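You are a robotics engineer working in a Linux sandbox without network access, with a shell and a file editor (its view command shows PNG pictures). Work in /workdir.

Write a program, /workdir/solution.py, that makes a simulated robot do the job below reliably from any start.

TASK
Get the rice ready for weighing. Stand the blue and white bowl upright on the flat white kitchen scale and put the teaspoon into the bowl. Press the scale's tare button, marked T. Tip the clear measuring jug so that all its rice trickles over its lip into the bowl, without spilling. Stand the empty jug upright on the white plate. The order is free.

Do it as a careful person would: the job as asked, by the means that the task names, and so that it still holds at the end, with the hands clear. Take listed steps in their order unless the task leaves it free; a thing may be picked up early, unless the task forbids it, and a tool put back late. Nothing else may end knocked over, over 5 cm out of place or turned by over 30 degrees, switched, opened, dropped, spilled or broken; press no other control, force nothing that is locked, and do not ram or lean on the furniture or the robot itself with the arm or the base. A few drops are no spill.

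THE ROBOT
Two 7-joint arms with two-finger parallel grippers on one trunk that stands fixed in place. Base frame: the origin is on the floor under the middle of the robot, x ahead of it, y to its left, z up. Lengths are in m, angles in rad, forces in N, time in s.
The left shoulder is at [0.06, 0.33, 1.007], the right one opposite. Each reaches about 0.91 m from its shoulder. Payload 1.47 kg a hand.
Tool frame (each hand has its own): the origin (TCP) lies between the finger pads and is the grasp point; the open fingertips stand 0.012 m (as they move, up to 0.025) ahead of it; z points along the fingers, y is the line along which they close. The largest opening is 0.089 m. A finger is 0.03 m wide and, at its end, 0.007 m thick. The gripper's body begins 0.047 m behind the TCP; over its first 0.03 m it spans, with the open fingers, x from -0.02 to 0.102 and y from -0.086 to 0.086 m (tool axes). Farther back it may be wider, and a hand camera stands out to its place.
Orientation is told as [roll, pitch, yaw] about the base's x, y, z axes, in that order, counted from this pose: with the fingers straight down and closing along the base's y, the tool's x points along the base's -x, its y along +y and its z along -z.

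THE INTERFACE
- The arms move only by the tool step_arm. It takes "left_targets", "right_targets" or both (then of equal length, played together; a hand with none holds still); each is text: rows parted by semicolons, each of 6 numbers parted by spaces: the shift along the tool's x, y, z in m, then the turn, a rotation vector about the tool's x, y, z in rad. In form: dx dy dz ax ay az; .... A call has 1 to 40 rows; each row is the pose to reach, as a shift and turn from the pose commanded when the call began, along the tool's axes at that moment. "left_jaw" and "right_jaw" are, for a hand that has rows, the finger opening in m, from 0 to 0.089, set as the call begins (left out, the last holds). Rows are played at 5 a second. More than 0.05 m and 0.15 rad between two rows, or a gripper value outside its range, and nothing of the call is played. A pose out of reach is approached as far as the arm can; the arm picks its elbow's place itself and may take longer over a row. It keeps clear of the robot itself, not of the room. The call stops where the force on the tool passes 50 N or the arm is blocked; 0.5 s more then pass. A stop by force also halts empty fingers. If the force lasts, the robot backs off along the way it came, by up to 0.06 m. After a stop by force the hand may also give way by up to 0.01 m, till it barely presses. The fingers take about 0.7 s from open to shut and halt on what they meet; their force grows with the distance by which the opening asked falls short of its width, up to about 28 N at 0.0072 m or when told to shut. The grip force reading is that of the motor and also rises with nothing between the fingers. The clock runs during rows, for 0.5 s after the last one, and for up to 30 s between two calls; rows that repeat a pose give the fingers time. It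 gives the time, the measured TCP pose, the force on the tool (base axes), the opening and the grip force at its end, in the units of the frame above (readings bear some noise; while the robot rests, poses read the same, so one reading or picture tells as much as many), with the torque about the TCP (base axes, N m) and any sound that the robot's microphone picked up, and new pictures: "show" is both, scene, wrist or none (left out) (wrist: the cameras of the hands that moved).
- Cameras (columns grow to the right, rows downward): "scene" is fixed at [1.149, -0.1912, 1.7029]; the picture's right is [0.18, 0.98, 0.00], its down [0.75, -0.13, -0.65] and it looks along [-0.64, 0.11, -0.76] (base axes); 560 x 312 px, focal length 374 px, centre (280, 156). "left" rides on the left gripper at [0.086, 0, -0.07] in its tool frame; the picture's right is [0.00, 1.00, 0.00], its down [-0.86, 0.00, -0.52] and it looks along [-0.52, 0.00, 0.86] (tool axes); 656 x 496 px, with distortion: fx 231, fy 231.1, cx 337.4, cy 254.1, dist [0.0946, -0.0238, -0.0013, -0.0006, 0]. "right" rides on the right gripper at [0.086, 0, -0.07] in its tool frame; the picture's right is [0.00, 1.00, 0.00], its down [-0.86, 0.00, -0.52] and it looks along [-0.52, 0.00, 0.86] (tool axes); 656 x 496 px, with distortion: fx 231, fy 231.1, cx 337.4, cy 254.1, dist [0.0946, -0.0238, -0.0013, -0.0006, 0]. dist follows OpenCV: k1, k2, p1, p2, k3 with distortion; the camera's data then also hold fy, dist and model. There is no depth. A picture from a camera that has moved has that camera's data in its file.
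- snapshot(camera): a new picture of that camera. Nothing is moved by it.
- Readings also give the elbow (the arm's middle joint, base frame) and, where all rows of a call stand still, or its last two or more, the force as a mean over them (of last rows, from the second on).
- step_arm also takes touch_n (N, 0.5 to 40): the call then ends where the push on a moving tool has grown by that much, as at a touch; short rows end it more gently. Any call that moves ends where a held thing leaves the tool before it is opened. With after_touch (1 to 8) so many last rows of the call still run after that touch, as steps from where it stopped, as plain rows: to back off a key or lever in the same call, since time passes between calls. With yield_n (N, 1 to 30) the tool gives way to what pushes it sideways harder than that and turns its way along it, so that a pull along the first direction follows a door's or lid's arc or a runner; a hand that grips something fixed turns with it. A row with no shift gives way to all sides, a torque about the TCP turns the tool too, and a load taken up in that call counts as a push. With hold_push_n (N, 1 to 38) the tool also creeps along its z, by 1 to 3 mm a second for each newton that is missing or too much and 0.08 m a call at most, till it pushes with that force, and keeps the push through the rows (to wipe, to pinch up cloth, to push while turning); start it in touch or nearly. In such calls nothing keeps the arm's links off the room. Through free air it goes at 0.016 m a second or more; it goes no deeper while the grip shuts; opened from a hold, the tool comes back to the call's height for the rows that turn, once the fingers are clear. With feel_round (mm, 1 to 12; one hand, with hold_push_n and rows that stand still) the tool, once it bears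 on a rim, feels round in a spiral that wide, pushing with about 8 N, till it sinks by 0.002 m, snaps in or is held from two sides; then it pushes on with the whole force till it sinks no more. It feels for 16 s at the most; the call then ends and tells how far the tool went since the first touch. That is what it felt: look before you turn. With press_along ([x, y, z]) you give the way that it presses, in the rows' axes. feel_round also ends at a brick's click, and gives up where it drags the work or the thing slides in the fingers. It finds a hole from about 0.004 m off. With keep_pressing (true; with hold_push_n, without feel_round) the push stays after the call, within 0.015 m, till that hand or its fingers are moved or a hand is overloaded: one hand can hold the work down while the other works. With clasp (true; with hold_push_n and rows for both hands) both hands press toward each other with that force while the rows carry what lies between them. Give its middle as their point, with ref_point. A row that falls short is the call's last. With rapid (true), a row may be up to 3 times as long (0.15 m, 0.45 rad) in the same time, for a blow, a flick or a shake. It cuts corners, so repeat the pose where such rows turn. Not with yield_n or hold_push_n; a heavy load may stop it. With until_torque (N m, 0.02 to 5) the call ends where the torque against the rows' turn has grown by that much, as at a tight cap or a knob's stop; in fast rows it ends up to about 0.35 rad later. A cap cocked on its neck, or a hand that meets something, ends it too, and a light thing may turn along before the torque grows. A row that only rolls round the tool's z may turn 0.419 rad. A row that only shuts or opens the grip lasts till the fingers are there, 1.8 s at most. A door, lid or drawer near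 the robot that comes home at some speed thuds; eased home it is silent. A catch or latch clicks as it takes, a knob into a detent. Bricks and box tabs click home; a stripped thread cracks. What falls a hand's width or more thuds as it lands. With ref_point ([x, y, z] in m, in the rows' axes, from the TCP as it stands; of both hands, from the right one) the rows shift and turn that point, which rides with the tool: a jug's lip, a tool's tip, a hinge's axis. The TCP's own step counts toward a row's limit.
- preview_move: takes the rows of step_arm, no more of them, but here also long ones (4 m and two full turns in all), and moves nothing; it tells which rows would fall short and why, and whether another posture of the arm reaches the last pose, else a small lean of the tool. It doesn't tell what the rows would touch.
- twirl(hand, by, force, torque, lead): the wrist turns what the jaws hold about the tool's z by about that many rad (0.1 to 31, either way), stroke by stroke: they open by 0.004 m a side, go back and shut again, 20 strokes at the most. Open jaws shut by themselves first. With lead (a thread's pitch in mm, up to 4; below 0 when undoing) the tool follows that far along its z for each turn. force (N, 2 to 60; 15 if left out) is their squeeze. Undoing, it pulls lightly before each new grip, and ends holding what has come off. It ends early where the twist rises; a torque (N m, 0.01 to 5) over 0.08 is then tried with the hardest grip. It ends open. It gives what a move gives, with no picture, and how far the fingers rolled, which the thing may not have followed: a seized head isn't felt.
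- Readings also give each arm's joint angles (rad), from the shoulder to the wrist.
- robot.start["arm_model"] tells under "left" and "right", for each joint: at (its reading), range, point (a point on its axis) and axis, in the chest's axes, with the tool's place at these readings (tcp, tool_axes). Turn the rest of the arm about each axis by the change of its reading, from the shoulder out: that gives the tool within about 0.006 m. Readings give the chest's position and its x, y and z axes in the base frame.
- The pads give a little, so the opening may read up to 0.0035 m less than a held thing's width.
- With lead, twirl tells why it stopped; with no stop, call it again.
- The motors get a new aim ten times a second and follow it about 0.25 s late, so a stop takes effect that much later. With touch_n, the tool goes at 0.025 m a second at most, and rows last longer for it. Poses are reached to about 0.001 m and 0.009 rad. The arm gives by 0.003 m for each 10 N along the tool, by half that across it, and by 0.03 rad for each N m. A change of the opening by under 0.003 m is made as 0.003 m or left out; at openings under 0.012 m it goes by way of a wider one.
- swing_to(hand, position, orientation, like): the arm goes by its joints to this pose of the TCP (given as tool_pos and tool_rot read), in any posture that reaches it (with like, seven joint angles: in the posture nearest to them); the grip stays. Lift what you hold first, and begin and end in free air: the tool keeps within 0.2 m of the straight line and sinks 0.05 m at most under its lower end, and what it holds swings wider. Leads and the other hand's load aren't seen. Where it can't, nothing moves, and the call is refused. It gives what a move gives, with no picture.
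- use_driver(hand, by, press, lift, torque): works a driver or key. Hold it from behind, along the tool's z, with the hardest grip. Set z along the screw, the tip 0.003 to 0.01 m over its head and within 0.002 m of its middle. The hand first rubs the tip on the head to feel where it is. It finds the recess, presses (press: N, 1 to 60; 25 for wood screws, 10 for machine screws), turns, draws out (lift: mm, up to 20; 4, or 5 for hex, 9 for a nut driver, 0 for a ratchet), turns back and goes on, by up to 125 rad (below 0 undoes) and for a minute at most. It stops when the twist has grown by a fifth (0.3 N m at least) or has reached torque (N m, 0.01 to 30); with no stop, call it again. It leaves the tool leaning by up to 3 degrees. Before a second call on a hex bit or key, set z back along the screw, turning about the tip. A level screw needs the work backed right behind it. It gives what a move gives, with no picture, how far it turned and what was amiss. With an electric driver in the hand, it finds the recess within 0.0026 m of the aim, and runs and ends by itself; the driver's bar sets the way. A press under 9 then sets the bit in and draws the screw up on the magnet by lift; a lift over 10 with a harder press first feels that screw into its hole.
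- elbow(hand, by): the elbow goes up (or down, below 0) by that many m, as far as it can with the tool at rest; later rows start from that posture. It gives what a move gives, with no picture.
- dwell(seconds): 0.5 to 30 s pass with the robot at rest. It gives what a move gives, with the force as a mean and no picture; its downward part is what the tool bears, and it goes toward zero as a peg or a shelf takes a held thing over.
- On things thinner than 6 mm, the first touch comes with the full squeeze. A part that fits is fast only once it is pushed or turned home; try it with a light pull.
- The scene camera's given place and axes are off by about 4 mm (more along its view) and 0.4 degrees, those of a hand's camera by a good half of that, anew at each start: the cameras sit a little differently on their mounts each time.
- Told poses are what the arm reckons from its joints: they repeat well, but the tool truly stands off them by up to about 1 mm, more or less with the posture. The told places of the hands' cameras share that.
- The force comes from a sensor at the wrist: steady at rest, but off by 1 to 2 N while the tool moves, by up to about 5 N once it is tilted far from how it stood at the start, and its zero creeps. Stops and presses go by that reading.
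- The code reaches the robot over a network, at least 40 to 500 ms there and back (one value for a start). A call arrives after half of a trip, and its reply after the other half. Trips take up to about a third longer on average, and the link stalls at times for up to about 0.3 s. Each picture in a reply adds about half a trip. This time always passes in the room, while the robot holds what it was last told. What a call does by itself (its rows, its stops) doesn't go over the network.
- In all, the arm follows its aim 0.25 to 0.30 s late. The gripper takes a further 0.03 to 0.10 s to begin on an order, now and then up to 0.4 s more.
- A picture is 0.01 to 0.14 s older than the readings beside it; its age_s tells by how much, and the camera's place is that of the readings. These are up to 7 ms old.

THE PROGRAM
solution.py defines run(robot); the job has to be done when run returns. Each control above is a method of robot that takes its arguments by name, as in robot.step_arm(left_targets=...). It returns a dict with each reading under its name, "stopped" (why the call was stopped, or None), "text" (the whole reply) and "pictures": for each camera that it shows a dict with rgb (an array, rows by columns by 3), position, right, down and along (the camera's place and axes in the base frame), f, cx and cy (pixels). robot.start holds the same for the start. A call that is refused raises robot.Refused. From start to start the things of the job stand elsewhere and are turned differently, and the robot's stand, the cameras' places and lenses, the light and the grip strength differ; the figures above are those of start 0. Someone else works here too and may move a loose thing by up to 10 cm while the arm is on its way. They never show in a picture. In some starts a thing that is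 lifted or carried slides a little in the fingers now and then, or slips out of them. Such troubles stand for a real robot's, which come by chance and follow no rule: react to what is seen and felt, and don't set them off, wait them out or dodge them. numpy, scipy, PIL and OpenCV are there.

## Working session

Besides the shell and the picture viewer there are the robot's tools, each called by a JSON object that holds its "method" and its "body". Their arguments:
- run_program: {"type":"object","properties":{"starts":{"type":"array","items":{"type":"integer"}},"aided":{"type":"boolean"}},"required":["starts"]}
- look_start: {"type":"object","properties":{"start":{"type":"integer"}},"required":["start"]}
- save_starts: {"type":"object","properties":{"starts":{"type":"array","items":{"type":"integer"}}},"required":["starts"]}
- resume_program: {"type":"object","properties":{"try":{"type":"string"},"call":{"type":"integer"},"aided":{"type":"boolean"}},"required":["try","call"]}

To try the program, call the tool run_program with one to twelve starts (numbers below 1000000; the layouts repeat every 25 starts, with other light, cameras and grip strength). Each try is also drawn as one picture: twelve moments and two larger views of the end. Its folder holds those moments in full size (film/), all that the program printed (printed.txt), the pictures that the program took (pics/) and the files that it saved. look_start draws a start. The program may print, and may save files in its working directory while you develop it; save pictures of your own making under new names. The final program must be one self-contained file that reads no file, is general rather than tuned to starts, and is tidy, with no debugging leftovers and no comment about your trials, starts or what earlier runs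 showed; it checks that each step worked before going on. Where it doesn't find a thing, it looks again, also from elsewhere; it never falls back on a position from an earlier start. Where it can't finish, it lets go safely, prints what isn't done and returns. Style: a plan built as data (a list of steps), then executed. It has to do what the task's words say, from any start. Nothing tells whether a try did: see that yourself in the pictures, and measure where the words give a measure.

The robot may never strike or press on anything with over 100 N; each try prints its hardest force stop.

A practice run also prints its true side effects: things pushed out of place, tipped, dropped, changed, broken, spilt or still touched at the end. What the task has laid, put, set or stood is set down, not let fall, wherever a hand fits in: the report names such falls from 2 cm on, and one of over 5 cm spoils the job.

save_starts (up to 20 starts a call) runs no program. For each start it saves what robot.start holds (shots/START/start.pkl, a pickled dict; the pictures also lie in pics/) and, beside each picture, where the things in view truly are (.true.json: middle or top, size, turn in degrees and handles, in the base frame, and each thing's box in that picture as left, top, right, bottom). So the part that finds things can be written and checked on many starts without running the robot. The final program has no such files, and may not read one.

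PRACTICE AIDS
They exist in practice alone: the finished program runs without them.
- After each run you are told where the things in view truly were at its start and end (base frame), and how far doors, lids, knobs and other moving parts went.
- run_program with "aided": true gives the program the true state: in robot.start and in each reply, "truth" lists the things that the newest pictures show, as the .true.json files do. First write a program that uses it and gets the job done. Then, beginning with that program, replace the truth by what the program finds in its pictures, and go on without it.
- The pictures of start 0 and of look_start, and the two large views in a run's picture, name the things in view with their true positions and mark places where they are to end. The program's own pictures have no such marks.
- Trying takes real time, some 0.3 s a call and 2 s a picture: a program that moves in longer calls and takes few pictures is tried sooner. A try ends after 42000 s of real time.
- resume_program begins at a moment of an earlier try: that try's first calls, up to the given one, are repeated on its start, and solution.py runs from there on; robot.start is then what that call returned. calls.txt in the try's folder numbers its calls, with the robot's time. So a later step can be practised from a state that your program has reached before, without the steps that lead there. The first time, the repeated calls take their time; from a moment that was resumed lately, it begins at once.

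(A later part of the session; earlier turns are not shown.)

```bash
cd /workdir && sed -n 420,800p solution.py
```

```text
SCALE_OUTLINE = outline([(x, y, 0.014) for x in (-0.095, 0.095) for y in (-0.07, 0.07)], SCALE_HEIGHT, 40)
BOWL_RIM = outline([(0, 0, BOWL_RADIUS - 0.001)], BOWL_HEIGHT, 40)
JUG_RIM = outline([(0, 0, JUG_RADIUS - 0.0005), (0.056, 0, 0.016)], JUG_HEIGHT - 0.001, 48)
HANDLE_OUTLINE = np.hstack([both_sides(straight((-0.066, 0.0105, 0.132), (-0.088, 0.0105, 0.131), Y, 6)),
                            straight((-0.1, 0, 0.11), (-0.0975, 0, 0.03), -X, 6),
                            straight((-0.091, 0, 0.11), (-0.0885, 0, 0.03), X, 6)])
JUG_EDGES = [Edge("pale", 0.06, *JUG_RIM, either_way=True), Edge("pale", 0.06, *HANDLE_OUTLINE, depth=0.005)]
RICE_EDGE = Edge("grainy", 0.3, *outline([(0, 0, 0.051)], 0.025, 24), margin=0.015)

# How a thing looks: its edges, whether its turn matters, and the score from which it counts as seen.
Look = namedtuple("Look", "edges turns enough")
LOOKS = {
    "plate": Look([Edge("white", 0.2, *outline([(0, 0, PLATE_RADIUS)], PLATE_HEIGHT, 40))], False, 0.4),
    "bowl": Look([Edge("white", 0.2, *BOWL_RIM, either_way=True)], False, 0.36),
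    "scale": Look([Edge("white", 0.2, *SCALE_OUTLINE),
                   Edge("dark", 0.3, *outline([(*BUTTON[:2], 0.009)], BUTTON[2], 8), depth=0.004)], True, 0.42),
    "spoon": Look(spoon_edges(), True, 0.5),
    "rice": Look([RICE_EDGE], False, 0.45),
    "jug": Look([*JUG_EDGES, RICE_EDGE], True, 0.3),
    "empty jug": Look(JUG_EDGES, True, 0.3),
}
FAINT = 0.28    # the score from which a thing may at least be there


def camera_on_tool(picture, tool):
    """Where a camera truly sits on its hand, told by where the open fingers show."""
    view = View(picture, place_of(tool, CAMERA_ON_TOOL))
    points, normals = OPEN_FINGERS
    probes = np.vstack([points - 0.001 * normals, points + 0.001 * normals])
    offset = np.zeros(3)
    for stride in (0.001, 0.00025):
        trials = offset + stride * np.array(list(product(range(-8, 9), repeat=3)))
        steps = np.subtract(*np.split(view.sample("dark", place_of(tool, probes - trials[:, None])), 2, axis=1))
        offset = trials[np.argmax(np.nansum(steps / (np.abs(steps) + 0.5), axis=1))]
    return CAMERA_ON_TOOL + offset


def edge_scores(views, edge, trials, heights, reach):
    """How well an edge shows, from -1 to 1, for each trial pose (x, y, turn)."""
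    inward, outward = np.maximum([min(reach, edge.depth), reach], edge.margin)
    offsets = [-inward * edge.normals, outward * edge.normals]
    if edge.either_way:
        offsets += [np.cross(Z, offset) for offset in offsets]
    x, y, angle = np.float32(trials.T[..., None])
    px, py, pz = np.float32(np.vstack(edge.points + offsets).T)
    cos, sin = np.cos(angle), np.sin(angle)
    points = np.dstack([x + cos * px - sin * py, y + sin * px + cos * py, np.float32(heights)[:, None] + pz])
    values = np.array([view.sample(edge.cue, points, 0.5 * reach - 0.001) for view in views])
    values = values.reshape(len(views), len(trials), len(offsets), -1)
    steps = values[:, :, 0::2] - values[:, :, 1::2]
    votes = steps / (np.abs(steps) + edge.contrast)
    votes = np.abs(votes[:, :, 0]) - np.abs(votes[:, :, 1]) if edge.either_way else votes[:, :, 0]
    shown = np.isfinite(votes).sum(axis=0)
    votes = np.nansum(votes, axis=0) / np.maximum(shown, 1)
    return votes.sum(axis=1) / np.maximum((shown > 0).sum(axis=1), 0.6 * len(edge.points))


def scores(views, look, trials, floor, reach):
    """How well a thing shows in each trial pose; a weak edge counts more than a strong one."""
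    parts = np.hstack([[edge_scores(views, edge, batch, floor(batch), reach) for edge in look.edges]
                       for batch in np.array_split(trials, len(trials) // 8000 + 1)])
    return (parts.mean(axis=0) + parts.min(axis=0)) / 2


def match(views, look, spans, floor):
    """The score and the pose at which a thing shows best, searched from coarse to fine.

    The spans bound x, y and the turn; floor gives the height at which trial poses stand.
    """
    stride = np.array([0.008, 0.008, 0.008 / 0.07])
    xs, ys, turns = [np.arange(low, high + step, step) for (low, high), step in zip(spans, stride)]
    trials = np.stack(np.meshgrid(xs, ys, turns if look.turns else np.mean(spans[2])), axis=-1).reshape(-1, 3)
    neighbours = np.array(list(product((-1, 0, 1), (-1, 0, 1), (-1, 0, 1) if look.turns else (0,))))
    for reach, kept in ((0.007, 400), (0.004, 100), (0.0025, 20), (0.002, 8), (0.002, 1)):
        marks = scores(views, look, trials, floor, reach)
        best = trials[np.argsort(-marks)[:kept]]
        stride /= 2
        trials = np.unique((best[:, None] + neighbours * stride).reshape(-1, 3).round(6), axis=0)
    x, y, angle = best[0]
    return marks.max(), shift(x, y, floor(best)[0]) @ turn(Z, angle)


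def around(pose, distance, angle=np.pi):
    """Spans of x, y and turn round a pose."""
    middle = np.array([*pose[:2, 3], heading(pose)])
    return np.transpose([middle - (distance, distance, angle), middle + (distance, distance, angle)])


def spoon_bearing(view, bowl):
    """Which way the dark streak of a spoon points in the white bowl; None if there is none."""
    x, y = np.meshgrid(*[np.arange(-0.07, 0.07, 0.001)] * 2)
    dark = view.sample("dark", np.dstack([x, y, np.full_like(x, 0.05)]) + bowl[:3, 3])
    dark[np.isnan(dark)] = -9
    streak = cv2.morphologyEx(dark, cv2.MORPH_TOPHAT, np.ones((13, 13))) > 0.15
    streak &= np.hypot(x, y) < 0.057
    if streak.sum() < 220:
        return None
    handle = (x + 1j * y)[streak]
    return np.angle(np.sum(handle * np.abs(handle) ** 3))


# ------------------------------------------------------------------- grips

# opening: of the fingers on the way in; back: from where they come; gaps: what a good hold reads.
Grip = namedtuple("Grip", "opening back gaps style")
BOWL_GRIP = Grip(0.04, 0.07, (0.003, 0.022), FROM_ABOVE)
SPOON_GRIP = Grip(0.028, 0.06, (0.0015, 0.016), FROM_ABOVE)
JUG_RIM_GRIP = Grip(0.036, 0.07, (0.0015, 0.016), FROM_ABOVE)
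JUG_HANDLE_GRIP = Grip(0.03, 0.075, (0.006, 0.016), FROM_THE_SIDE)
FINGERTIP = Grip(0.0, 0.03, (-0.001, 0.003), FROM_ABOVE)
TIP_AHEAD = 0.0245    # of the nearly shut fingers, from the TCP
HEADROOM = 0.025      # under a thing that is carried

# One way to handle a thing: the tool's pose in the thing's frame (hold), the poses that
# the thing is then to take (course), and how much less it is liked than others.
Way = namedtuple("Way", "cost arm grip hold course")

# The pour: the jug's tilt, and how far its lip is short of and above the middle of the bowl's rim.
POUR = [(0, 0.09, 0.097), (30, 0.052, 0.07), (50, 0.03, 0.058), (68, 0.02, 0.042),
        (80, 0.017, 0.03), (90, 0.016, 0.026), (110, 0.014, 0.026), (122, 0.014, 0.028)]
FLOW_BEGINS, FLOW_ENDS = 3, 6    # the poses between which the jug is tipped slowly


def rim_hold(bearing, radius, height, slope, side, lean=0.0):
    """Fingers astride a round wall that slopes inward, the camera to one side."""
    return (turn(Z, bearing) @ shift(radius, 0, height) @ aim(np.pi, np.pi / 2 - slope)
            @ turn(Z, side * np.pi / 2) @ turn(Y, lean))


def handle_hold(dip):
    """Fingers on the jug's handle from its right side, one of them between handle and wall."""
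    return shift(*JUG_HANDLE) @ turn(Y, -2 * DEG) @ aim(87 * DEG, dip) @ shift(z=-0.01)


def spoon_in(bowl, bearing, roll=0.0, pitch=32 * DEG):
    """The spoon with its head on the bowl's floor and its handle on the rim at a bearing."""
    return (shift(*bowl[:3, 3]) @ turn(Z, bearing + np.pi) @ shift(-0.069, 0, 0.074)
            @ turn(Y, pitch) @ shift(0.053) @ turn(X, roll) @ shift(z=-0.007))


def pour_course(bowl, azimuth):
    rim = shift(*place_of(bowl, (0, 0, BOWL_HEIGHT))) @ turn(Z, azimuth)
    return [rim @ shift(-short, 0, above) @ turn(Y, tilt * DEG) @ inv(shift(*JUG_LIP))
            for tilt, short, above in POUR]


def overhead(arm, x, y, height, azimuth=None):
    """The tool's pose at which its camera looks straight down from a height over the table."""
    camera = shift(x, y, TABLE + height)
    azimuth = arm.bearing(camera) if azimuth is None else azimuth
    return camera @ aim(azimuth, np.pi / 2 - CAMERA_DIP) @ inv(shift(*CAMERA_ON_TOOL))


# ----------------------------------------------------------------- looking

class Watcher:
    """Finds the things, and keeps their poses."""

    def __init__(self, robot):
        readings = dict(robot.start)
        self.left, self.right = self.arms = [Arm(robot, side, readings) for side in ("left", "right")]
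        self.where = {}
        self.jug_full = True
        self.scene_offset = np.zeros(3)

    def other(self, arm):
        return self.right if arm is self.left else self.left

    def hands(self):
        """Both hands as balls in the base frame."""
        return [(*place_of(arm.pose, ball[:3]), ball[3]) for arm in self.arms for ball in hand_balls(arm.gap)]

    def view(self, arm):
        picture = arm.call("snapshot", camera=arm.side)["pictures"][arm.side]
        if arm.camera is None and arm.gap > WIDE_OPEN - 0.001:
            arm.camera = camera_on_tool(picture, arm.pose)
        return View(picture, place_of(arm.pose, CAMERA_ON_TOOL if arm.camera is None else arm.camera), self.hands())

    def scene_view(self):
        picture = self.left.call("snapshot", camera="scene")["pictures"]["scene"]
        return View(picture, picture["position"] + self.scene_offset, self.hands())

    def floor(self, name, places):
        """The heights at which a thing would stand at these places."""
        heights = np.full(len(places), TABLE)
        if name not in ("scale", "plate") and "scale" in self.where:
            offsets = (places[:, :2] - self.where["scale"][:2, 3]) @ self.where["scale"][:2, :2]
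            heights[np.all(np.abs(offsets) < SCALE_HALF, axis=1)] += SCALE_HEIGHT
        if name not in ("scale", "plate") and "plate" in self.where:
            heights[norm(places[:, :2] - self.where["plate"][:2, 3], axis=1) < PLATE_RADIUS] += PLATE_FLOOR
        return heights

    def look(self, name):
        return LOOKS["empty jug" if name == "jug" and not self.jug_full else name]

    def best_match(self, name, sights, spans, look=None):
        """The score and pose of a thing in the best of some sights, each a list of views."""
        found = [match(views, look or self.look(name), spans, partial(self.floor, name)) for views in sights]
        return max(found, key=lambda pair: pair[0])

    def see(self, name, *sights, spans=EVERYWHERE, look=None):
        look = look or self.look(name)
        score, pose = self.best_match(name, sights, spans, look)
        if score >= look.enough:
            self.where[name] = pose
        return score >= look.enough

    def see_again(self, name, *sights):
        return self.see(name, *sights, spans=around(self.where[name], 0.14))

    def close_match(self, name, view):
        """A thing's score and pose at its last place, by the edges that the hand doesn't hide."""
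        pose, look = self.where[name], self.look(name)
        edges = [edge for edge in look.edges if view.shows(place_of(pose, edge.points))]
        if 0 < len(edges) < len(look.edges):
            look = look._replace(edges=edges, turns=False)
        return self.best_match(name, [[view]], around(pose, 0.03, 0.3), look)

    def has_moved(self, name):
        """Whether a thing (the jug by its rice) shows better somewhere else, from wherever the cameras are."""
        look = LOOKS["rice" if name == "jug" else name]
        sights = [[self.scene_view()]] + [[self.view(arm)] for arm in self.arms]
        there, _ = self.best_match(name, sights, around(self.where[name], 0.004, 0.06), look)
        elsewhere, pose = self.best_match(name, sights, around(self.where[name], 0.14), look)
        moved = elsewhere > max(there + 0.1, look.enough)
        if moved:
            self.where[name] = pose
        return moved

    def check_place(self, name):
        if self.has_moved(name):
            raise Trouble(f"the {name} is no longer where it was seen")

    def align_scene_camera(self):
        """Shift the fixed camera till it agrees with the hands' about the plate."""
        score, pose = self.best_match("plate", [[self.scene_view()]], around(self.where["plate"], 0.03))
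        if score >= LOOKS["plate"].enough:
            self.scene_offset += difference(pose, self.where["plate"])[0]

    def park(self, arm):
        """Take a hand out of the other's way, to where it overlooks the table."""
        arm.travel(overhead(arm, 0.44, 1.12 * arm.pivots[0, 1], 0.47, azimuth=0.0))

    def overview(self):
        for arm in sorted(self.arms, key=lambda arm: abs(arm.pose[1, 3])):
            self.park(arm)
        return [[self.view(arm)] for arm in self.arms]

    def view_from_above(self, pose, arm=None):
        """Look down on a place, from as nearly above it as a hand gets."""
        arm = arm or (self.left if pose[1, 3] > -0.03 else self.right)
        outward = pose[:2, 3] - arm.pivots[0, :2]
        x, y = arm.pivots[0, :2] + outward * np.clip(norm(outward) - 0.02, 0.4, 0.8) / norm(outward)
        self.park(self.other(arm))
        arm.travel(overhead(arm, x, y, 0.37))
        return self.view(arm)

    def search(self, name):
        """Look for a thing all over the table, from more and more places."""
        if self.see(name, *self.overview()):
            return
        for x, y in product((0.48, 0.68), (0.1, -0.15, 0.4, -0.4)):
            if self.see(name, [self.view_from_above(shift(x, y))]):
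                return
        raise Trouble(f"the {name} is nowhere to be seen")

    def locate(self, name):
        """Look at a thing from above its last place, or else search for it."""
        if name not in self.where or not self.see_again(name, [self.view_from_above(self.where[name])]):
            self.search(name)

    def locate_jug(self):
        """The rice gives the clear jug away; its rim and handle show from close above."""
        for attempt in range(4):
            if attempt and self.jug_full:
                self.search("rice")
                self.where["jug"] = self.where["rice"]
            spot = shift(*self.where["jug"][:3, 3]) @ turn(Z, attempt * 45 * DEG)
            views = [self.view_from_above(spot @ shift(y=y), self.right) for y in (0.05, -0.05)]
            if self.see_again("jug", views):
                return
        raise Trouble("the jug's rim and handle can't be made out")

    def shows_rice(self, view, pose):
        """Whether there is rice in a vessel at this pose."""
        look = LOOKS["rice"]
        return match([view], look, around(pose, 0.01), lambda places: np.full(len(places), pose[2, 3]))[0] > look.enough


# ---------------------------------------------------------------- planning

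class Planner(Watcher):
    """Lists the ways to handle each thing, and chooses among them."""

    def posts(self, *names):
        """The named things as obstacles, in the base frame."""
        return np.array([[*place_of(self.where[name], post[:3]), post[3]]
                         for name in names if name in self.where for post in POSTS[name]])

    def crowding(self, poses, balls, *names):
        """A cost that grows as balls on the poses come near the named things."""
        room = clearance(poses, balls, self.posts(*names))
        return np.inf if room < 0.001 else 200 * max(0.0, 0.02 - room)

    def way_in(self, name, grip, hold):
        """The tool's poses on the way to a hold: high above, just short of it, and there."""
        there = self.where[name] @ hold
        short = there @ shift(z=-grip.back)
        return [at_least(short, TRAVEL_HEIGHT), short, there]

    def crowding_on_way_in(self, name, grip, hold):
        path = subdivide(self.way_in(name, grip, hold), 0.03, 1.0)
        return self.crowding(path, hand_balls(grip.opening), *(set(POSTS) - {name}))

    def skim(self, name, hold, poses):
        """The poses, each as low as lets the held thing and the hand pass over everything."""
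        posts = np.vstack([self.posts(*(set(POSTS) - {name})), (0, 0, TABLE, 9)])
        discs, balls, heights = np.array(UNDERSIDES[name]), hand_balls(0.01), []
        radii = np.append(discs[:, 3] + 0.02, balls[:, 3] + 0.005)[:, None]
        for pose in poses:
            lows = np.vstack([place_of(pose, discs[:, :3]), place_of(pose @ hold, balls[:, :3]) - balls[:, 3:] * Z])
            over = norm(lows[:, None, :2] - posts[:, :2], axis=2) < radii + posts[:, 3]
            heights.append(pose[2, 3] + (posts[:, 2] - lows[:, 2:])[over].max() + HEADROOM)
        heights = maximum_filter1d(heights, 3)
        heights = np.minimum(np.maximum.accumulate(heights), np.maximum.accumulate(heights[::-1])[::-1])
        return [raised(pose, height - pose[2, 3]) for pose, height in zip(poses, heights)]

    def route(self, name, way, start, goal):
        """A low course from over the start to over the goal: straight, or round a corner."""
        first, last = (way.arm.bearing(pose @ way.hold) + way.arm.twist(pose @ way.hold) for pose in (start, goal))
        near, far = sorted((start[:2, 3], goal[:2, 3]), key=lambda place: place[0])
        courses = []
        for x, y in ((near + far) / 2, (near[0], far[1])):
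            middle = shift(x, y) @ turn(Z, heading(start) + (last - first) / 2)
            level = [raised(pose, -pose[2, 3]) for pose in (start, start, middle, goal)]
            courses.append(self.skim(name, way.hold, level[:1] + subdivide(level, 0.02, 0.15)))
        return min(courses, key=lambda course: sum(pose[2, 3] - TABLE for pose in course))

    def choose(self, name, ways, in_hand=False):
        """The best-liked way that the arm can follow with its joints at ease, or None."""
        best, least = None, np.inf
        for way in sorted(ways, key=lambda way: way.cost):
            if way.cost >= least:
                break
            arm, course = way.arm, [pose @ way.hold for pose in way.course]
            path = [arm.pose] if in_hand else self.way_in(name, way.grip, way.hold)
            if not all(map(arm.may_reach, path + course)):
                continue
            if course:
                route = self.route(name, way, path[-1] @ inv(way.hold), way.course[0])
                course = [pose @ way.hold for pose in route] + course
            leeway = arm.leeway(path + course, arm.joints if in_hand else arm.posture(path[0], way.grip.style))
            cost = way.cost + 12 * max(0.0, 0.3 - leeway)
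            if leeway > 0.05 and cost < least:
                best, least = way, cost
        return best

    def bowl_ways(self):
        bowl, pan = self.where["bowl"], shift(*place_of(self.where["scale"], PAN))
        for arm, side, first in product(self.arms, (1, -1), np.arange(-180, 180, 30) * DEG):
            bearing = arm.bearing(bowl) + np.pi + first - heading(bowl)
            hold = rim_hold(bearing, 0.0725, 0.066, 19 * DEG, side)
            cost = self.crowding_on_way_in("bowl", BOWL_GRIP, hold) + (arm is self.right)
            for last in np.arange(-90, 91, 30) * DEG:
                goal = pan @ turn(Z, arm.bearing(pan) + np.pi + last - bearing)
                crowding = self.crowding([goal @ hold], hand_balls(BOWL_GRIP.opening), "jug")
                awkward = 0.3 * (abs(first) + abs(last) + abs(first - last) + abs(arm.twist(goal @ hold)))
                yield Way(cost + crowding + awkward, arm, BOWL_GRIP, hold, [goal])

    def spoon_ways(self):
        spoon, bowl, balls = self.where["spoon"], self.where["bowl"], hand_balls(SPOON_GRIP.opening)
        for along, flip, lean in product((0.002, -0.01, -0.022), (0, 1), np.array([0, 14, 24, -14]) * DEG):
            hold = (shift(along, 0, 0.001 + 0.015 * abs(np.sin(lean))) @ aim(np.pi * (1 - flip), np.pi / 2 - lean)
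                    @ shift(z=-TIP_AHEAD))
            cost = (self.crowding_on_way_in("spoon", SPOON_GRIP, hold)
                    + 1.0 * flip + 8 * abs(lean) - 120 * (along - 0.002))
            for bearing, roll in product(np.arange(-120, 106, 15) * DEG, np.array([0, 20, -20]) * DEG):
                goal = spoon_in(bowl, bearing, roll, min(32 * DEG, 22 * DEG + lean) if flip else 32 * DEG)
                # The handle is best out of the way of both the button and the jug.
                awkward = (0.6 * abs(bearing + 50 * DEG) + 2 * abs(roll)
                           + self.crowding([goal @ hold], balls[balls[:, 2] < -0.06], "bowl", "jug"))
```

```bash
cd /workdir && sed -n 800,1160p solution.py
```

```text
                           + self.crowding([goal @ hold], balls[balls[:, 2] < -0.06], "bowl", "jug"))
                for arm in self.arms:
                    effort = 0.15 * abs(arm.twist(spoon @ hold) - arm.twist(goal @ hold)) + 0.3 * (arm is self.right)
                    yield Way(cost + awkward + effort, arm, SPOON_GRIP, hold, [goal])

    def button_ways(self):
        scale = self.where["scale"]
        for arm, swerve, dip, side in product(self.arms, np.arange(-60, 61, 15) * DEG,
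                                              np.array([75, 65, 55, 45]) * DEG, (1, -1)):
            azimuth = arm.bearing(scale @ shift(*BUTTON)) + swerve - heading(scale)
            hold = shift(*BUTTON) @ aim(azimuth, dip) @ shift(0.005, 0, -TIP_AHEAD) @ turn(Z, side * np.pi / 2)
            cost = self.crowding_on_way_in("scale", FINGERTIP, hold) + 0.5 * abs(swerve) + abs(dip - 70 * DEG)
            yield Way(cost + (arm is self.right), arm, FINGERTIP, hold, [])

    def pour_ways(self):
        for dip, azimuth in product(np.array([20, 26]) * DEG, np.arange(-50, 31, 10) * DEG):
            hold, course = handle_hold(dip), pour_course(self.where["bowl"], azimuth)
            cost = self.crowding_on_way_in("jug", JUG_HANDLE_GRIP, hold) + 10 * dip + abs(azimuth + 12 * DEG)
            yield Way(cost, self.right, JUG_HANDLE_GRIP, hold, course if self.jug_full else [])

    def turning_ways(self):
        """Ways to turn the jug by its rim till the handle faces the robot."""
        jug, others = self.where["jug"], set(POSTS) - {"jug"}
        outline = np.array([(0, 0, 0.02, 0.05), (0, 0, 0.08, 0.056), (-0.095, 0, 0.035, 0.012),
                            (-0.095, 0, 0.07, 0.012)])
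        holds = [(rim_hold(bearing * DEG, JUG_RADIUS - 0.001, JUG_HEIGHT - 0.006, 4 * DEG, side, lean * DEG),
                  abs(lean) / 15 + abs(abs(bearing) - 100) / 80)
                 for bearing, side, lean in product((70, 100, 130, -70, -100, -130), (1, -1), (0, 15, -15, 28, -28))]
        holds = [(hold, cost + self.crowding_on_way_in("jug", JUG_RIM_GRIP, hold)) for hold, cost in holds]
        for azimuth, nearer, aside, long_way in product(np.array([0, 25, -15]) * DEG, (0, 0.05, 0.1),
                                                        (0, 0.04, -0.04), (False, True)):
            angle = wrap(azimuth - heading(jug))
            angle -= long_way * np.copysign(2 * np.pi, angle)
            course = [shift(-nearer * part, aside * part, 0.012) @ jug @ turn(Z, angle * part)
                      for part in np.linspace(0, 1, 13)]
            course.append(raised(course[-1], -0.012))
            next_hold = course[-1] @ handle_hold(20 * DEG)
            cost = (0.3 * self.crowding(course[3:-1], outline, *others)
                    + self.crowding([next_hold], hand_balls(JUG_HANDLE_GRIP.opening), *others)
                    + 0.4 * abs(angle) + abs(azimuth) + 20 * (nearer + abs(aside)))
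            if self.right.may_reach(next_hold):
                for hold, awkward in holds:
                    yield Way(cost + awkward, self.right, JUG_RIM_GRIP, hold, course)

    def plate_ways(self, way):
        for azimuth in np.arange(-70, 41, 10) * DEG:
            goal = shift(*place_of(self.where["plate"], (0, 0, PLATE_FLOOR))) @ turn(Z, azimuth)
            yield way._replace(cost=abs(azimuth + 25 * DEG), course=[goal])


# ----------------------------------------------------------------- the job

class Job(Planner):
    """The steps of the job, and their checks."""

    def __init__(self, robot):
        super().__init__(robot)
        self.at_work = None    # the thing that a hand is at, and the way in which it handles it
        self.trail = []        # the poses through which that thing has been carried
        self.doubted = {}      # where things did not show as the hand came near
        self.spoon_laid = self.tared = self.rice_in_bowl = self.jug_stood = self.clear = False

    # Taking and setting down.

    def make_sure(self, name, arm, planned):
        """Look whether a thing still stands where the hand is bound for.

        Glare can hide it from here: a doubt no longer counts once a look from elsewhere has settled it.
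        """
        for _ in range(3):
            score, pose = self.close_match(name, self.view(arm))
            off, askew = difference(planned, pose)
            if score < FAINT or norm(off) > 0.012 or norm(askew) > 10 * DEG:
                if name in self.doubted and apart(self.doubted[name], planned) < 0.008:
                    return
                self.doubted[name] = planned
                raise Trouble(f"the {name} does not show where it was seen")
            if score < self.look(name).enough:
                return
            before, self.where[name] = self.where[name], pose
            if apart(before, pose) < 0.004:
                return

    def approach(self, name, way):
        """Bring the hand just short of a hold."""
        if way is None:
            raise Trouble(f"no hand can get at the {name}")
        arm, planned = way.arm, self.where[name]
        self.clear = False
        self.park(self.other(arm))
        arm.travel(self.way_in(name, way.grip, way.hold)[0], way.grip.style)
        if name != "jug" and self.jug_full:
            self.check_place("jug")
        self.make_sure(name, arm, planned)
        arm.move(self.way_in(name, way.grip, way.hold)[1], speed=0.12, jaw=way.grip.opening)
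        self.make_sure(name, arm, planned)

    def take(self, name, way):
        self.approach(name, way)
        arm, (_, short, there) = way.arm, self.way_in(name, way.grip, way.hold)
        self.at_work, self.trail = (name, way), [self.where[name]]
        if arm.feel(short, there, force=4.0) and norm(difference(arm.pose, there)[0]) > 0.004:
            raise Trouble(f"the fingers met something on their way to the {name}")
        arm.set_jaw(0.0)
        self.check_hold()

    def holding(self):
        if self.at_work is None:
            return False
        way = self.at_work[1]
        return way.grip.gaps[0] < way.arm.gap < way.grip.gaps[1]

    def check_hold(self):
        if not self.holding():
            raise Trouble(f"the {self.at_work[0]} is not in the fingers")

    def held_pose(self):
        way = self.at_work[1]
        return way.arm.pose @ inv(way.hold)

    def carry(self, *course, speed=0.12, spin=0.6):
        way = self.at_work[1]
        self.trail += course
        way.arm.move(*[pose @ way.hold for pose in course], speed=speed, spin=spin)
        self.check_hold()

    def bring(self, goal):
        """Carry the held thing, low over the table, till it is above a goal."""
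        name, way = self.at_work
        lifted, *course = self.route(name, way, self.held_pose(), goal)
        gap = way.arm.gap
        self.carry(lifted, speed=0.06)
        if way.arm.gap > gap + 0.003:
            raise Trouble(f"the {name} is slipping from the fingers")
        self.carry(*course)

    def lower(self, goal):
        """Lower the held thing till it bears on something."""
        name, way = self.at_work
        force, beyond = (2.5, 0.008) if name == "spoon" else (4.0, 0.025)
        if self.held_pose()[2, 3] > goal[2, 3] + 0.035:
            self.carry(raised(goal, 0.025))
        way.arm.feel(raised(goal, -beyond) @ way.hold, force=force)
        self.check_hold()
        self.where[name] = goal

    def let_go(self):
        (name, way), self.at_work = self.at_work, None
        arm = way.arm
        arm.set_jaw(way.grip.opening)
        back = -way.grip.back * arm.pose[:3, 2]
        if way.grip is JUG_HANDLE_GRIP:
            # Leave low and level, or a finger would hook the handle of a jug that has slid down.
            too_high = arm.pose[2, 3] - (self.where[name] @ way.hold)[2, 3]
            arm.feel(raised(arm.pose, -np.clip(too_high, 0.002, 0.045)), force=4.0)
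            back[2] = 0
        arm.move(shift(*back) @ arm.pose, speed=0.08)

    def set_on(self, base, goal):
        """Set the held thing down on another; follow that one if it is moved meanwhile."""
        for _ in range(3):
            aimed_at = self.where[base]
            self.bring(goal)
            if not self.has_moved(base):
                self.lower(goal)
                if not self.has_moved(base):
                    return self.let_go()
            goal = shift(*difference(aimed_at, self.where[base])[0]) @ goal
        raise Trouble(f"the {base} does not stay in its place")

    def put_back(self):
        """Retrace the held thing's trail, and set it down where it was taken."""
        gaps = [np.sum(norm(difference(self.held_pose(), pose), axis=1) * (1, 0.1)) for pose in self.trail]
        origin, *passed = self.trail[:np.argmin(gaps) + 1]
        if passed:
            self.carry(*passed[::-1], spin=0.4)
        self.lower(origin)
        self.let_go()

    def recover(self):
        """Free the hands safely after trouble."""
        if self.holding():
            self.put_back()
        elif self.at_work:
            self.where[self.at_work[0]] = shift(*self.held_pose()[:2, 3], TABLE)
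            self.let_go()

    # The steps.

    def survey(self):
        sights = self.overview()
        for name in ("scale", "plate", "bowl", "rice"):
            if not self.see(name, *sights):
                self.search(name)
        self.see("spoon", *sights)
        self.align_scene_camera()
        self.where["jug"] = self.where["rice"]

    def move_bowl(self):
        self.locate("scale")
        self.locate("bowl")
        if not self.bowl_on_scale():
            way = self.choose("bowl", self.bowl_ways())
            self.take("bowl", way)
            self.set_on("scale", way.course[0])
            self.tared &= not self.jug_full

    def move_spoon(self):
        on_table = "spoon" in self.where and apart(self.where["spoon"], self.where["bowl"]) > BOWL_RADIUS
        if not (on_table and self.see_again("spoon", [self.view_from_above(self.where["spoon"])])):
            self.look_into_bowl()
            if self.spoon_laid:
                return
            self.search("spoon")
        way = self.choose("spoon", self.spoon_ways())
        self.take("spoon", way)
        self.set_on("bowl", way.course[0])

    def press_tare(self):
        """Press with the shut fingers, each time harder, till the button clicks."""
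        self.check_place("scale")
        way = self.choose("scale", self.button_ways())
        self.approach("scale", way)
        arm, there = way.arm, self.where["scale"] @ way.hold
        arm.move(raised(there, 0.012), speed=0.08)
        for force in (8, 16, 28, 40):
            arm.feel(raised(there, -0.004 - 0.0003 * force), force=force)
            self.tared = "click" in arm.readings["text"]
            arm.move(raised(there, 0.012), speed=0.08)
            if self.tared:
                break
            self.check_place("scale")

    def turn_jug(self):
        way = self.choose("jug", self.turning_ways())
        self.take("jug", way)
        self.carry(way.course[0], speed=0.04)
        self.carry(*way.course[1:-1], spin=0.5)
        self.lower(way.course[-1])
        self.let_go()

    def take_jug(self):
        """Grip the jug by its handle, having turned it first if the handle is out of reach."""
        self.locate_jug()
        way = self.choose("jug", self.pour_ways())
        if way is None:
            self.turn_jug()
            self.locate_jug()
            way = self.choose("jug", self.pour_ways())
        self.take("jug", way)
        return way

    def pour(self):
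        """Tip the jug about its lip, slowly while the rice runs, and right it again."""
        way = self.at_work[1] if self.holding() else self.take_jug()
        self.bring(way.course[0])
        self.carry(way.course[0])
        self.check_place("bowl")
        beside_bowl = len(self.trail)
        self.carry(*way.course[1:FLOW_BEGINS + 1], spin=0.35)
        self.carry(*way.course[FLOW_BEGINS + 1:FLOW_ENDS + 1], spin=0.06)
        self.carry(*way.course[FLOW_ENDS + 1:], spin=0.12)
        way.arm.wait(1.5)
        self.jug_full = False
        self.carry(*way.course[-2::-1], spin=0.5)
        del self.trail[beside_bowl:]

    def move_jug(self):
        held = self.at_work[1] if self.holding() else self.take_jug()
        self.has_moved("plate")
        way = self.choose("jug", self.plate_ways(held), in_hand=True)
        if way is None:
            raise Trouble("the plate is out of reach")
        self.set_on("plate", way.course[0])

    def withdraw(self):
        sights = self.overview()
        for name in ("bowl", "plate"):
            if not self.see_again(name, *sights):
                self.locate(name)
        self.clear = True

    # The looks that follow them.

    def look_at_bowl(self):
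        self.locate("bowl")

    def look_into_bowl(self):
        view = self.view_from_above(self.where["bowl"])
        if not self.see_again("bowl", [view]):
            self.search("bowl")
            view = self.view_from_above(self.where["bowl"])
        if not self.jug_full:
            self.rice_in_bowl = self.shows_rice(view, self.where["bowl"])
        elif (bearing := spoon_bearing(view, self.where["bowl"])) is not None:
            self.spoon_laid, self.where["spoon"] = True, spoon_in(self.where["bowl"], bearing)

    def look_at_rice(self):
        self.jug_full = self.shows_rice(self.view(self.right), self.held_pose())
        self.rice_in_bowl = self.shows_rice(self.view(self.left), self.where["bowl"])

    def look_at_jug(self):
        """The jug stands upright if its rim shows where it then would."""
        views = [self.view_from_above(shift(y=y) @ self.where["jug"], self.right) for y in (0.05, -0.05)]
        rim = LOOKS["jug"]._replace(edges=JUG_EDGES[:1], turns=False)
        if not self.see("jug", views, spans=around(self.where["jug"], 0.02), look=rim):
            self.locate_jug()
        self.jug_stood = True

    # The checks.

    def all_found(self):
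        return "jug" in self.where

    def bowl_on_scale(self):
        return self.all_found() and apart(self.where["bowl"], self.where["scale"] @ shift(*PAN)) < 0.02

    def jug_on_plate(self):
        return self.jug_stood and apart(self.where["jug"], self.where["plate"]) < 0.02


Step = namedtuple("Step", "task actions done")
PLAN = [
    Step("find the things", [Job.survey, Job.locate_jug], Job.all_found),
    Step("stand the bowl on the scale", [Job.move_bowl, Job.look_at_bowl], Job.bowl_on_scale),
    Step("put the teaspoon into the bowl", [Job.move_spoon, Job.look_into_bowl], lambda job: job.spoon_laid),
    Step("press the tare button", [Job.press_tare], lambda job: job.tared),
    Step("pour the rice into the bowl", [Job.pour, Job.look_at_rice], lambda job: not job.jug_full),
    Step("stand the jug on the plate", [Job.move_jug, Job.look_at_jug], Job.jug_on_plate),
    Step("see that the rice lies in the bowl", [Job.look_into_bowl], lambda job: job.rice_in_bowl),
    Step("take the hands clear", [Job.withdraw], lambda job: job.clear),
]
ATTEMPTS = 8


def attempt(job, task, actions):
    """Carry out actions; tell whether that went without trouble."""
    try:
        for action in actions:
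            action(job)
    except Trouble as trouble:
        print(f"{task}: {trouble}")
        return False
    return True


def run(robot):
    job, attempts = Job(robot), Counter()
    while True:
        step = next((step for step in PLAN if not step.done(job)), None)
        if step is None or attempts[step.task] == ATTEMPTS:
            break
        attempts[step.task] += 1
        if not attempt(job, step.task, step.actions):
            attempt(job, "free the hands", [Job.recover])
    if not job.clear:
        attempt(job, "free the hands", [Job.recover, Job.overview])
    for step in PLAN:
        if not step.done(job):
            print("Not done:", step.task)
```

View /workdir/runs/022_start3018/film.png

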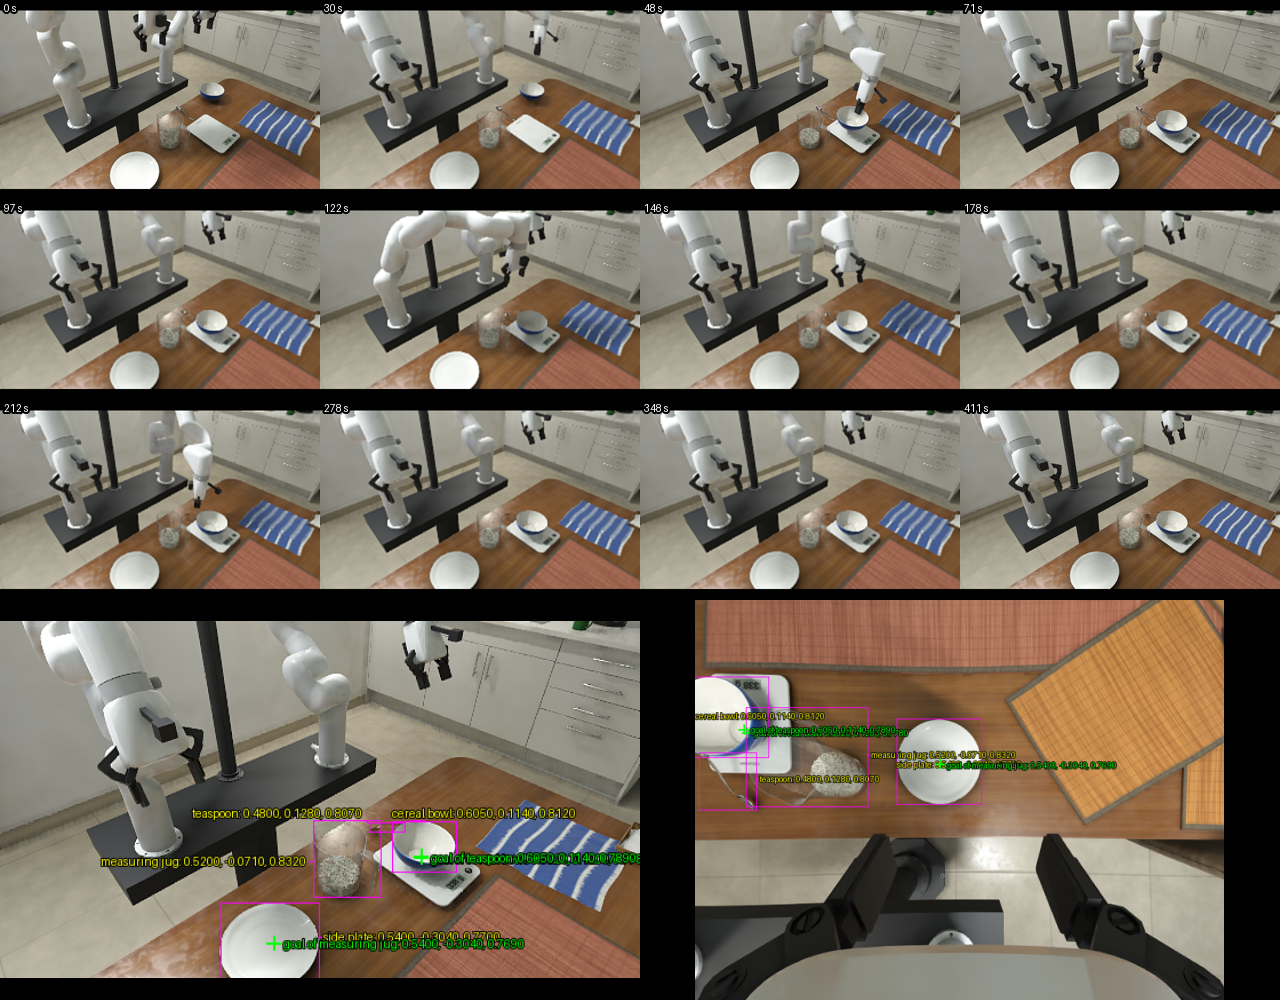

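```bash
cd /workdir && ls runs/022_start3018 runs/022_start3018/film && ls runs/022_start3018/pics | wc -l && cut -c1-200 runs/022_start3018/calls.txt | head -240
```

```text
runs/022_start3018:
calls.txt
film
film.png
pics
printed.txt
solution.py

runs/022_start3018/film:
00_0s.png
01_30s.png
02_48s.png
03_71s.png
04_97s.png
05_122s.png
06_146s.png
07_178s.png
08_212s.png
09_278s.png
10_348s.png
11_411s.png
202
1 3.4 s swing_to
2 6.9 s swing_to
3 7.1 s snapshot
4 7.7 s snapshot
5 15.9 s snapshot
6 18.0 s swing_to
7 18.3 s snapshot
8 20.4 s swing_to
9 20.7 s snapshot
10 23.5 s swing_to
11 25.5 s swing_to
12 25.8 s snapshot
13 27.9 s swing_to
14 28.2 s snapshot
15 30.1 s swing_to
16 30.4 s snapshot
17 30.8 s snapshot
18 31.2 s snapshot
19 31.7 s snapshot
20 34.3 s step_arm
21 34.5 s snapshot
22 38.5 s step_arm
23 41.0 s step_arm
24 43.6 s step_arm
25 47.7 s step_arm
26 48.0 s snapshot
27 48.4 s snapshot
28 48.8 s snapshot
29 52.0 s step_arm
30 52.3 s snapshot
31 52.7 s snapshot
32 53.1 s snapshot
33 55.6 s step_arm
34 57.8 s step_arm
35 59.8 s step_arm
36 61.6 s step_arm
37 63.4 s swing_to
38 63.7 s snapshot
39 65.7 s swing_to
40 65.9 s snapshot
41 70.4 s swing_to
42 70.7 s snapshot
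43 71.1 s snapshot
44 71.5 s snapshot
45 72.0 s snapshot
46 75.1 s step_arm
47 75.3 s snapshot
48 78.9 s step_arm
49 80.8 s step_arm
50 83.6 s step_arm
51 85.2 s step_arm
52 87.2 s step_arm
53 88.8 s step_arm
54 90.7 s step_arm
55 94.7 s swing_to
56 95.0 s snapshot
57 97.2 s swing_to
58 100.4 s swing_to
59 100.7 s snapshot
60 101.1 s snapshot
61 101.5 s snapshot
62 102.0 s snapshot
63 105.8 s step_arm
64 106.1 s snapshot
65 109.7 s step_arm
66 111.4 s step_arm
67 114.2 s step_arm
68 115.8 s step_arm
69 118.0 s step_arm
70 119.8 s step_arm
71 121.5 s step_arm
72 124.7 s swing_to
73 126.4 s swing_to
74 126.7 s snapshot
75 129.3 s swing_to
76 129.6 s snapshot
77 131.5 s swing_to
78 131.8 s snapshot
79 132.2 s snapshot
80 138.3 s swing_to
81 138.6 s snapshot
82 138.9 s snapshot
83 139.3 s snapshot
84 139.8 s snapshot
85 143.1 s swing_to
86 143.3 s snapshot
87 146.1 s swing_to
88 146.3 s snapshot
89 149.0 s swing_to
90 149.3 s snapshot
91 149.8 s snapshot
92 155.1 s swing_to
93 155.4 s snapshot
94 159.0 s swing_to
95 160.6 s swing_to
96 160.9 s snapshot
97 165.3 s swing_to
98 168.5 s swing_to
99 168.7 s snapshot
100 169.1 s snapshot
101 169.6 s snapshot
102 170.1 s snapshot
103 173.2 s swing_to
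104 173.5 s snapshot
105 176.2 s swing_to
106 176.4 s snapshot
107 178.4 s swing_to
108 178.6 s snapshot
109 179.2 s snapshot
110 184.3 s swing_to
111 184.6 s snapshot
112 189.1 s swing_to
113 191.4 s swing_to
114 191.7 s snapshot
115 196.3 s swing_to
116 199.4 s swing_to
117 199.7 s snapshot
118 200.0 s snapshot
119 200.5 s snapshot
120 200.9 s snapshot
121 204.7 s step_arm
122 204.9 s snapshot
123 208.3 s step_arm
124 209.7 s step_arm
125 211.6 s step_arm
126 213.8 s step_arm
127 215.6 s step_arm
128 217.8 s swing_to
129 218.0 s snapshot
130 220.1 s swing_to
131 220.3 s snapshot
132 222.4 s swing_to
133 222.7 s snapshot
134 223.1 s snapshot
135 228.6 s swing_to
136 228.9 s snapshot
137 232.7 s swing_to
138 235.1 s swing_to
139 235.3 s snapshot
140 239.0 s swing_to
141 240.4 s swing_to
142 240.7 s snapshot
143 244.0 s swing_to
144 245.3 s swing_to
145 245.6 s snapshot
146 249.1 s swing_to
147 251.2 s swing_to
148 251.4 s snapshot
149 255.5 s swing_to
150 258.3 s swing_to
151 258.6 s snapshot
152 263.3 s swing_to
153 266.1 s swing_to
154 266.3 s snapshot
155 271.1 s swing_to
156 273.0 s swing_to
157 273.3 s snapshot
158 277.5 s swing_to
159 279.2 s swing_to
160 279.5 s snapshot
161 281.6 s swing_to
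162 281.9 s snapshot
163 283.9 s swing_to
164 284.1 s snapshot
165 284.6 s snapshot
166 291.3 s swing_to
167 291.6 s snapshot
168 295.9 s swing_to
169 297.5 s swing_to
170 297.8 s snapshot
171 301.9 s swing_to
172 303.3 s swing_to
173 303.6 s snapshot
174 307.0 s swing_to
175 308.4 s swing_to
176 308.7 s snapshot
177 312.2 s swing_to
178 315.1 s swing_to
179 315.3 s snapshot
180 319.5 s swing_to
181 322.3 s swing_to
182 322.5 s snapshot
183 327.3 s swing_to
184 329.4 s swing_to
185 329.6 s snapshot
186 334.6 s swing_to
187 336.5 s swing_to
188 336.7 s snapshot
189 340.9 s swing_to
190 343.2 s swing_to
191 343.4 s snapshot
192 345.6 s swing_to
193 345.9 s snapshot
194 348.0 s swing_to
195 348.3 s snapshot
196 348.8 s snapshot
197 354.4 s swing_to
198 354.7 s snapshot
199 359.3 s swing_to
200 361.1 s swing_to
201 361.4 s snapshot
202 366.4 s swing_to
203 368.5 s swing_to
204 368.8 s snapshot
205 372.9 s swing_to
206 374.3 s swing_to
207 374.5 s snapshot
208 378.6 s swing_to
209 381.4 s swing_to
210 381.6 s snapshot
211 387.2 s swing_to
212 389.3 s swing_to
213 389.6 s snapshot
214 394.0 s swing_to
215 396.7 s swing_to
216 396.9 s snapshot
217 402.2 s swing_to
218 404.9 s swing_to
219 405.2 s snapshot
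220 410.5 s swing_to
221 410.7 s snapshot
222 411.1 s snapshot
```

```bash
cd /workdir && ls runs/022_start3018/pics | grep png | head -80 | tr '\n' ' '; cat build.sh; cat exp.sh; cat src/z_dev.py; ls
```

```text
000_left.png 000_right.png 000_scene.png 004_left.png 005_right.png 006_scene.png 008_right.png 010_right.png 014_left.png 016_left.png 019_scene.png 020_left.png 021_right.png 022_left.png 024_left.png 031_scene.png 032_left.png 033_right.png 035_scene.png 036_left.png 037_right.png 045_left.png 047_left.png 050_scene.png 051_left.png 052_right.png 053_left.png 055_left.png 067_left.png 071_scene.png 072_left.png 073_right.png 074_right.png 076_right.png 089_left.png 092_left.png 094_left.png 095_right.png 098_scene.png 099_left.png 100_right.png 101_left.png 103_left.png 106_left.png 108_left.png 109_right.png 112_left.png 115_right.png 119_scene.png 120_left.png 121_right.png 122_left.png 124_left.png 126_left.png 129_left.png 130_right.png 132_left.png 136_right.png 140_scene.png 141_left.png 142_right.png 143_left.png 145_left.png 153_left.png 155_left.png 157_left.png 158_right.png 161_left.png 165_right.png 168_left.png 171_right.png 175_left.png 178_right.png 182_left.png 185_right.png 189_left.png 191_left.png 193_left.png 194_right.png 196_left.png #!/bin/sh
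# build.sh truth|dev|final
cd /workdir
case $1 in
truth) cat src/a_head.py src/b_arm.py src/c_stub.py src/d_job.py src/z_dev.py > solution.py;;
dev) cat src/a_head.py src/b_arm.py src/c_eyes.py src/d_job.py src/z_dev.py > solution.py;;
final) cat src/a_head.py src/b_arm.py src/c_eyes.py src/d_job.py > solution.py;;
esac
if [ -f src/c_eyes.py ]; then cat src/a_head.py src/b_arm.py src/c_eyes.py src/d_job.py src/z_dev.py > dev.py; else cp solution.py dev.py; fi
#!/bin/sh
# exp.sh body.py : the dev program with run() replaced
cd /workdir; cat src/a_head.py src/b_arm.py src/c_eyes.py src/d_job.py $1 src/z_dev.py > solution.py


# ======== development wrapper (not part of the final program)
import pickle, sys, time
np.set_printoptions(precision=4, suppress=True, linewidth=200)
NAMES = {'cereal bowl': 'bowl', 'teaspoon': 'spoon', 'measuring jug': 'jug', 'side plate': 'plate', 'kitchen scale tare button': 'scale'}
TR = {}; LOG = []; OUT = []
def true_pose(name, TR=TR):
    t = TR['jug' if name == 'rice' else name]; c = np.array(t['centre'])
    if name == 'scale': return shift(c[0] - .086, c[1] - .055, TABLE)
    if name == 'plate': return shift(c[0], c[1], TABLE)
    if name == 'bowl': return shift(c[0], c[1], c[2] - .034)
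    if name == 'spoon': return shift(c[0], c[1], c[2] - .007) @ turn(Z, t['yaw'] * DEG)
    return shift(c[0], c[1], c[2] - .0722) @ turn(Z, t['yaw'] * DEG + np.pi) @ shift(.0148)
def stack():
    f = sys._getframe(1); n = []
    while f:
        if f.f_globals is globals(): n.append(f.f_code.co_name)
        f = f.f_back
    return '/'.join(x for x in n[::-1] if x not in ('run', 'call', 'play', 'f', 'view', '<listcomp>', 'attempt', 'execute', '<genexpr>', 'see', 'see_again', 'match', 'best_match', 'close_match', 'scene_view'))
_print = print
def print(*a):
    OUT.append('## ' + ' '.join(map(str, a))); _print(*[str(x)[:170] for x in a])
class Spy:
    def __init__(s, robot): s.r = robot; s.start = robot.start; s.Refused = robot.Refused; s.st = dict(robot.start); s.note(robot.start)
    def note(s, r):
        ch = []
        for t in r.get('truth') or []:
            n = NAMES.get(t['name'])
            if n:
                o = TR.get(n); TR[n] = t
                if o is None or norm(np.subtract(o['centre'], t['centre'])) > .0015 or abs(wrap((o.get('yaw', 0) - t.get('yaw', 0)) * DEG)) > .03 or abs(o.get('tilt', 0) - t.get('tilt', 0)) > 1:
                    rel = ''
                    for h in ('left', 'right'):
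                        P = shift(*s.st[h + '_tool_pos']); P[:3, :3] = Rotation.from_euler('xyz', s.st[h + '_tool_rot']).as_matrix() @ FINGERS_DOWN
                        if s.st[h + '_gripper_force'] > 5 and norm(P[:3, 3] - t['centre']) < .13: rel = f" inhand {place_of(inv(P), t['centre']).round(3)}"
                    ch.append(f"{n} {t['centre']} y{t.get('yaw')} t{t.get('tilt')}{rel or (' FREE' if o else '')}")
        return ch
    def __getattr__(s, k):
        def f(**a):
            try: r = getattr(s.r, k)(**a)
            except s.Refused as e:
                OUT.append(f'REFUSED {k} {stack()} {e}'); raise
            s.st.update(r); ch = s.note(r); tag = stack()
            h = a.get('hand') or a.get('camera') or ('left' if 'left_targets' in a else 'right')
            if k == 'snapshot':
                p = dict(r['pictures'][h]); p['png'] = cv2.imencode('.png', p.pop('rgb'))[1]
                LOG.append(dict(tag=tag, cam=h, pic=p, truth=dict(TR), st={x: v for x, v in s.st.items() if x.startswith(('left_', 'right_')) or x == 't'}))
                OUT.append(f'   pic {len(LOG) - 1} {h} {tag} ' + ' | '.join(ch))
            else:
                ex = [l[:130] for l in r['text'].split('\n') if not l.startswith(('t:', 'left_', 'right_', 'chest', 'left joints', 'right joints'))]
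                OUT.append(f"{s.st['t']} {h[0]} {tag} p{s.st[h + '_tool_pos']} f{s.st[h + '_ft_force']} m{s.st[h + '_torque']} g{s.st[h + '_finger_gap']} q{np.round(s.st[h + '_joint angles'], 2).tolist()} {ex or ''} " + ' | '.join(ch))
            return r
        return f
_match = match
def match(views, look, spans, floor):
    t0 = time.process_time(); sc, P = _match(views, look, spans, floor); name = next((k for k, v in LOOKS.items() if v is look), None) or next(k for k, v in LOOKS.items() if any(e is look.edges[0] for e in v.edges))
    if not RUNNING: return sc, P
    tr = np.array([[*P[:2, 3], heading(P)]]); parts = [round(float(edge_scores(views, e, tr, floor(tr), .002)[0]), 2) for e in look.edges]
    msg = f'   match {name} {sc:.2f}{"" if sc >= look.enough else " NO"} {parts} cpu {time.process_time() - t0:.1f} at {P[:3, 3].round(3)} {heading(P) / DEG:.0f}'; n = name.split()[-1]
    if ('jug' if n == 'rice' else n) in TR:
        T = true_pose(n); o = P[:3, 3] - T[:3, 3]; msg += f' ERR {(o * 1000).round(1)} {wrap(heading(P) - heading(T)) / DEG * look.turns:.1f}' + (' WRONG' if sc >= look.enough and norm(o) > .007 and n != 'rice' else '')
    OUT.append(msg); MATCHES.append(dict(name=name, pics=[getattr(v, 'index', None) for v in views], spans=np.array(spans), tag=stack(), score=sc, pose=P, turns=look.turns, edges=[i for i, e in enumerate(LOOKS[name].edges) if any(e is x for x in look.edges)])); return sc, P
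RUNNING = []; MATCHES = []
_View = View
def View(picture, origin, balls=()):
    v = _View(picture, origin, balls); v.index = len(LOG) - 1
    if RUNNING and len(balls): LOG[-1].update(origin=np.array(origin), balls=np.array(balls))
    return v
_sb = spoon_bearing
def spoon_bearing(view, bowl):
    r = _sb(view, bowl); OUT.append(f"   spoon_bearing {r and round(r / DEG)} truth {TR.get('spoon')}"); return r
_run = run
def run(robot):
    RUNNING.append(1)
    try: _run(Spy(robot))
    finally:
        pickle.dump(LOG, open('log.pkl', 'wb')); pickle.dump(MATCHES, open('matches.pkl', 'wb')); open('trace.txt', 'w').write('\n'.join(OUT) + '\n')
body.py
build.sh
dev.py
disp.py
e1.py
ed.py
endv.py
ev.py
exlib.py
exp.sh
final_v1.py
final_v2.py
geo.py
hm.py
lg.py
mc.py
mc_bowl.txt
mc_jug.txt
mc_spoon.txt
mont.py
ov.py
pics
plantest.py
runs
shots
solution.py
src
src_v1
src_v2
src_v3
start0
t1.py
t2.py
t3.py
tab.py
tr.sh
v
```

```bash
cd /workdir && cat > m2.py <<'E'
import sys, cv2, numpy as np
# m2.py out cols crop(x0,y0,x1,y1) scale files...
out, cols, crop, sc = sys.argv[1], int(sys.argv[2]), list(map(int, sys.argv[3].split(','))), float(sys.argv[4])
ims = []
for f in sys.argv[5:]:
    im = cv2.imread(f); im = im[crop[1]:crop[3], crop[0]:crop[2]]
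    im = cv2.resize(im, (int((crop[2]-crop[0])*sc), int((crop[3]-crop[1])*sc)), interpolation=cv2.INTER_CUBIC)
    cv2.putText(im, f.split('/')[-1], (3, 14), 0, .5, (0, 255, 255), 1); ims.append(im)
while len(ims) % cols: ims.append(ims[0] * 0)
cv2.imwrite(out, np.vstack([np.hstack(ims[i:i+cols]) for i in range(0, len(ims), cols)]))
E
d=runs/022_start3018/pics; python3 m2.py v/a.png 3 130,40,550,400 1.2 $d/047_left.png $d/055_left.png $d/067_left.png $d/076_right.png $d/089_left.png $d/101_left.png $d/122_left.png $d/145_left.png $d/153_left.png
```

```text
(no output)
```

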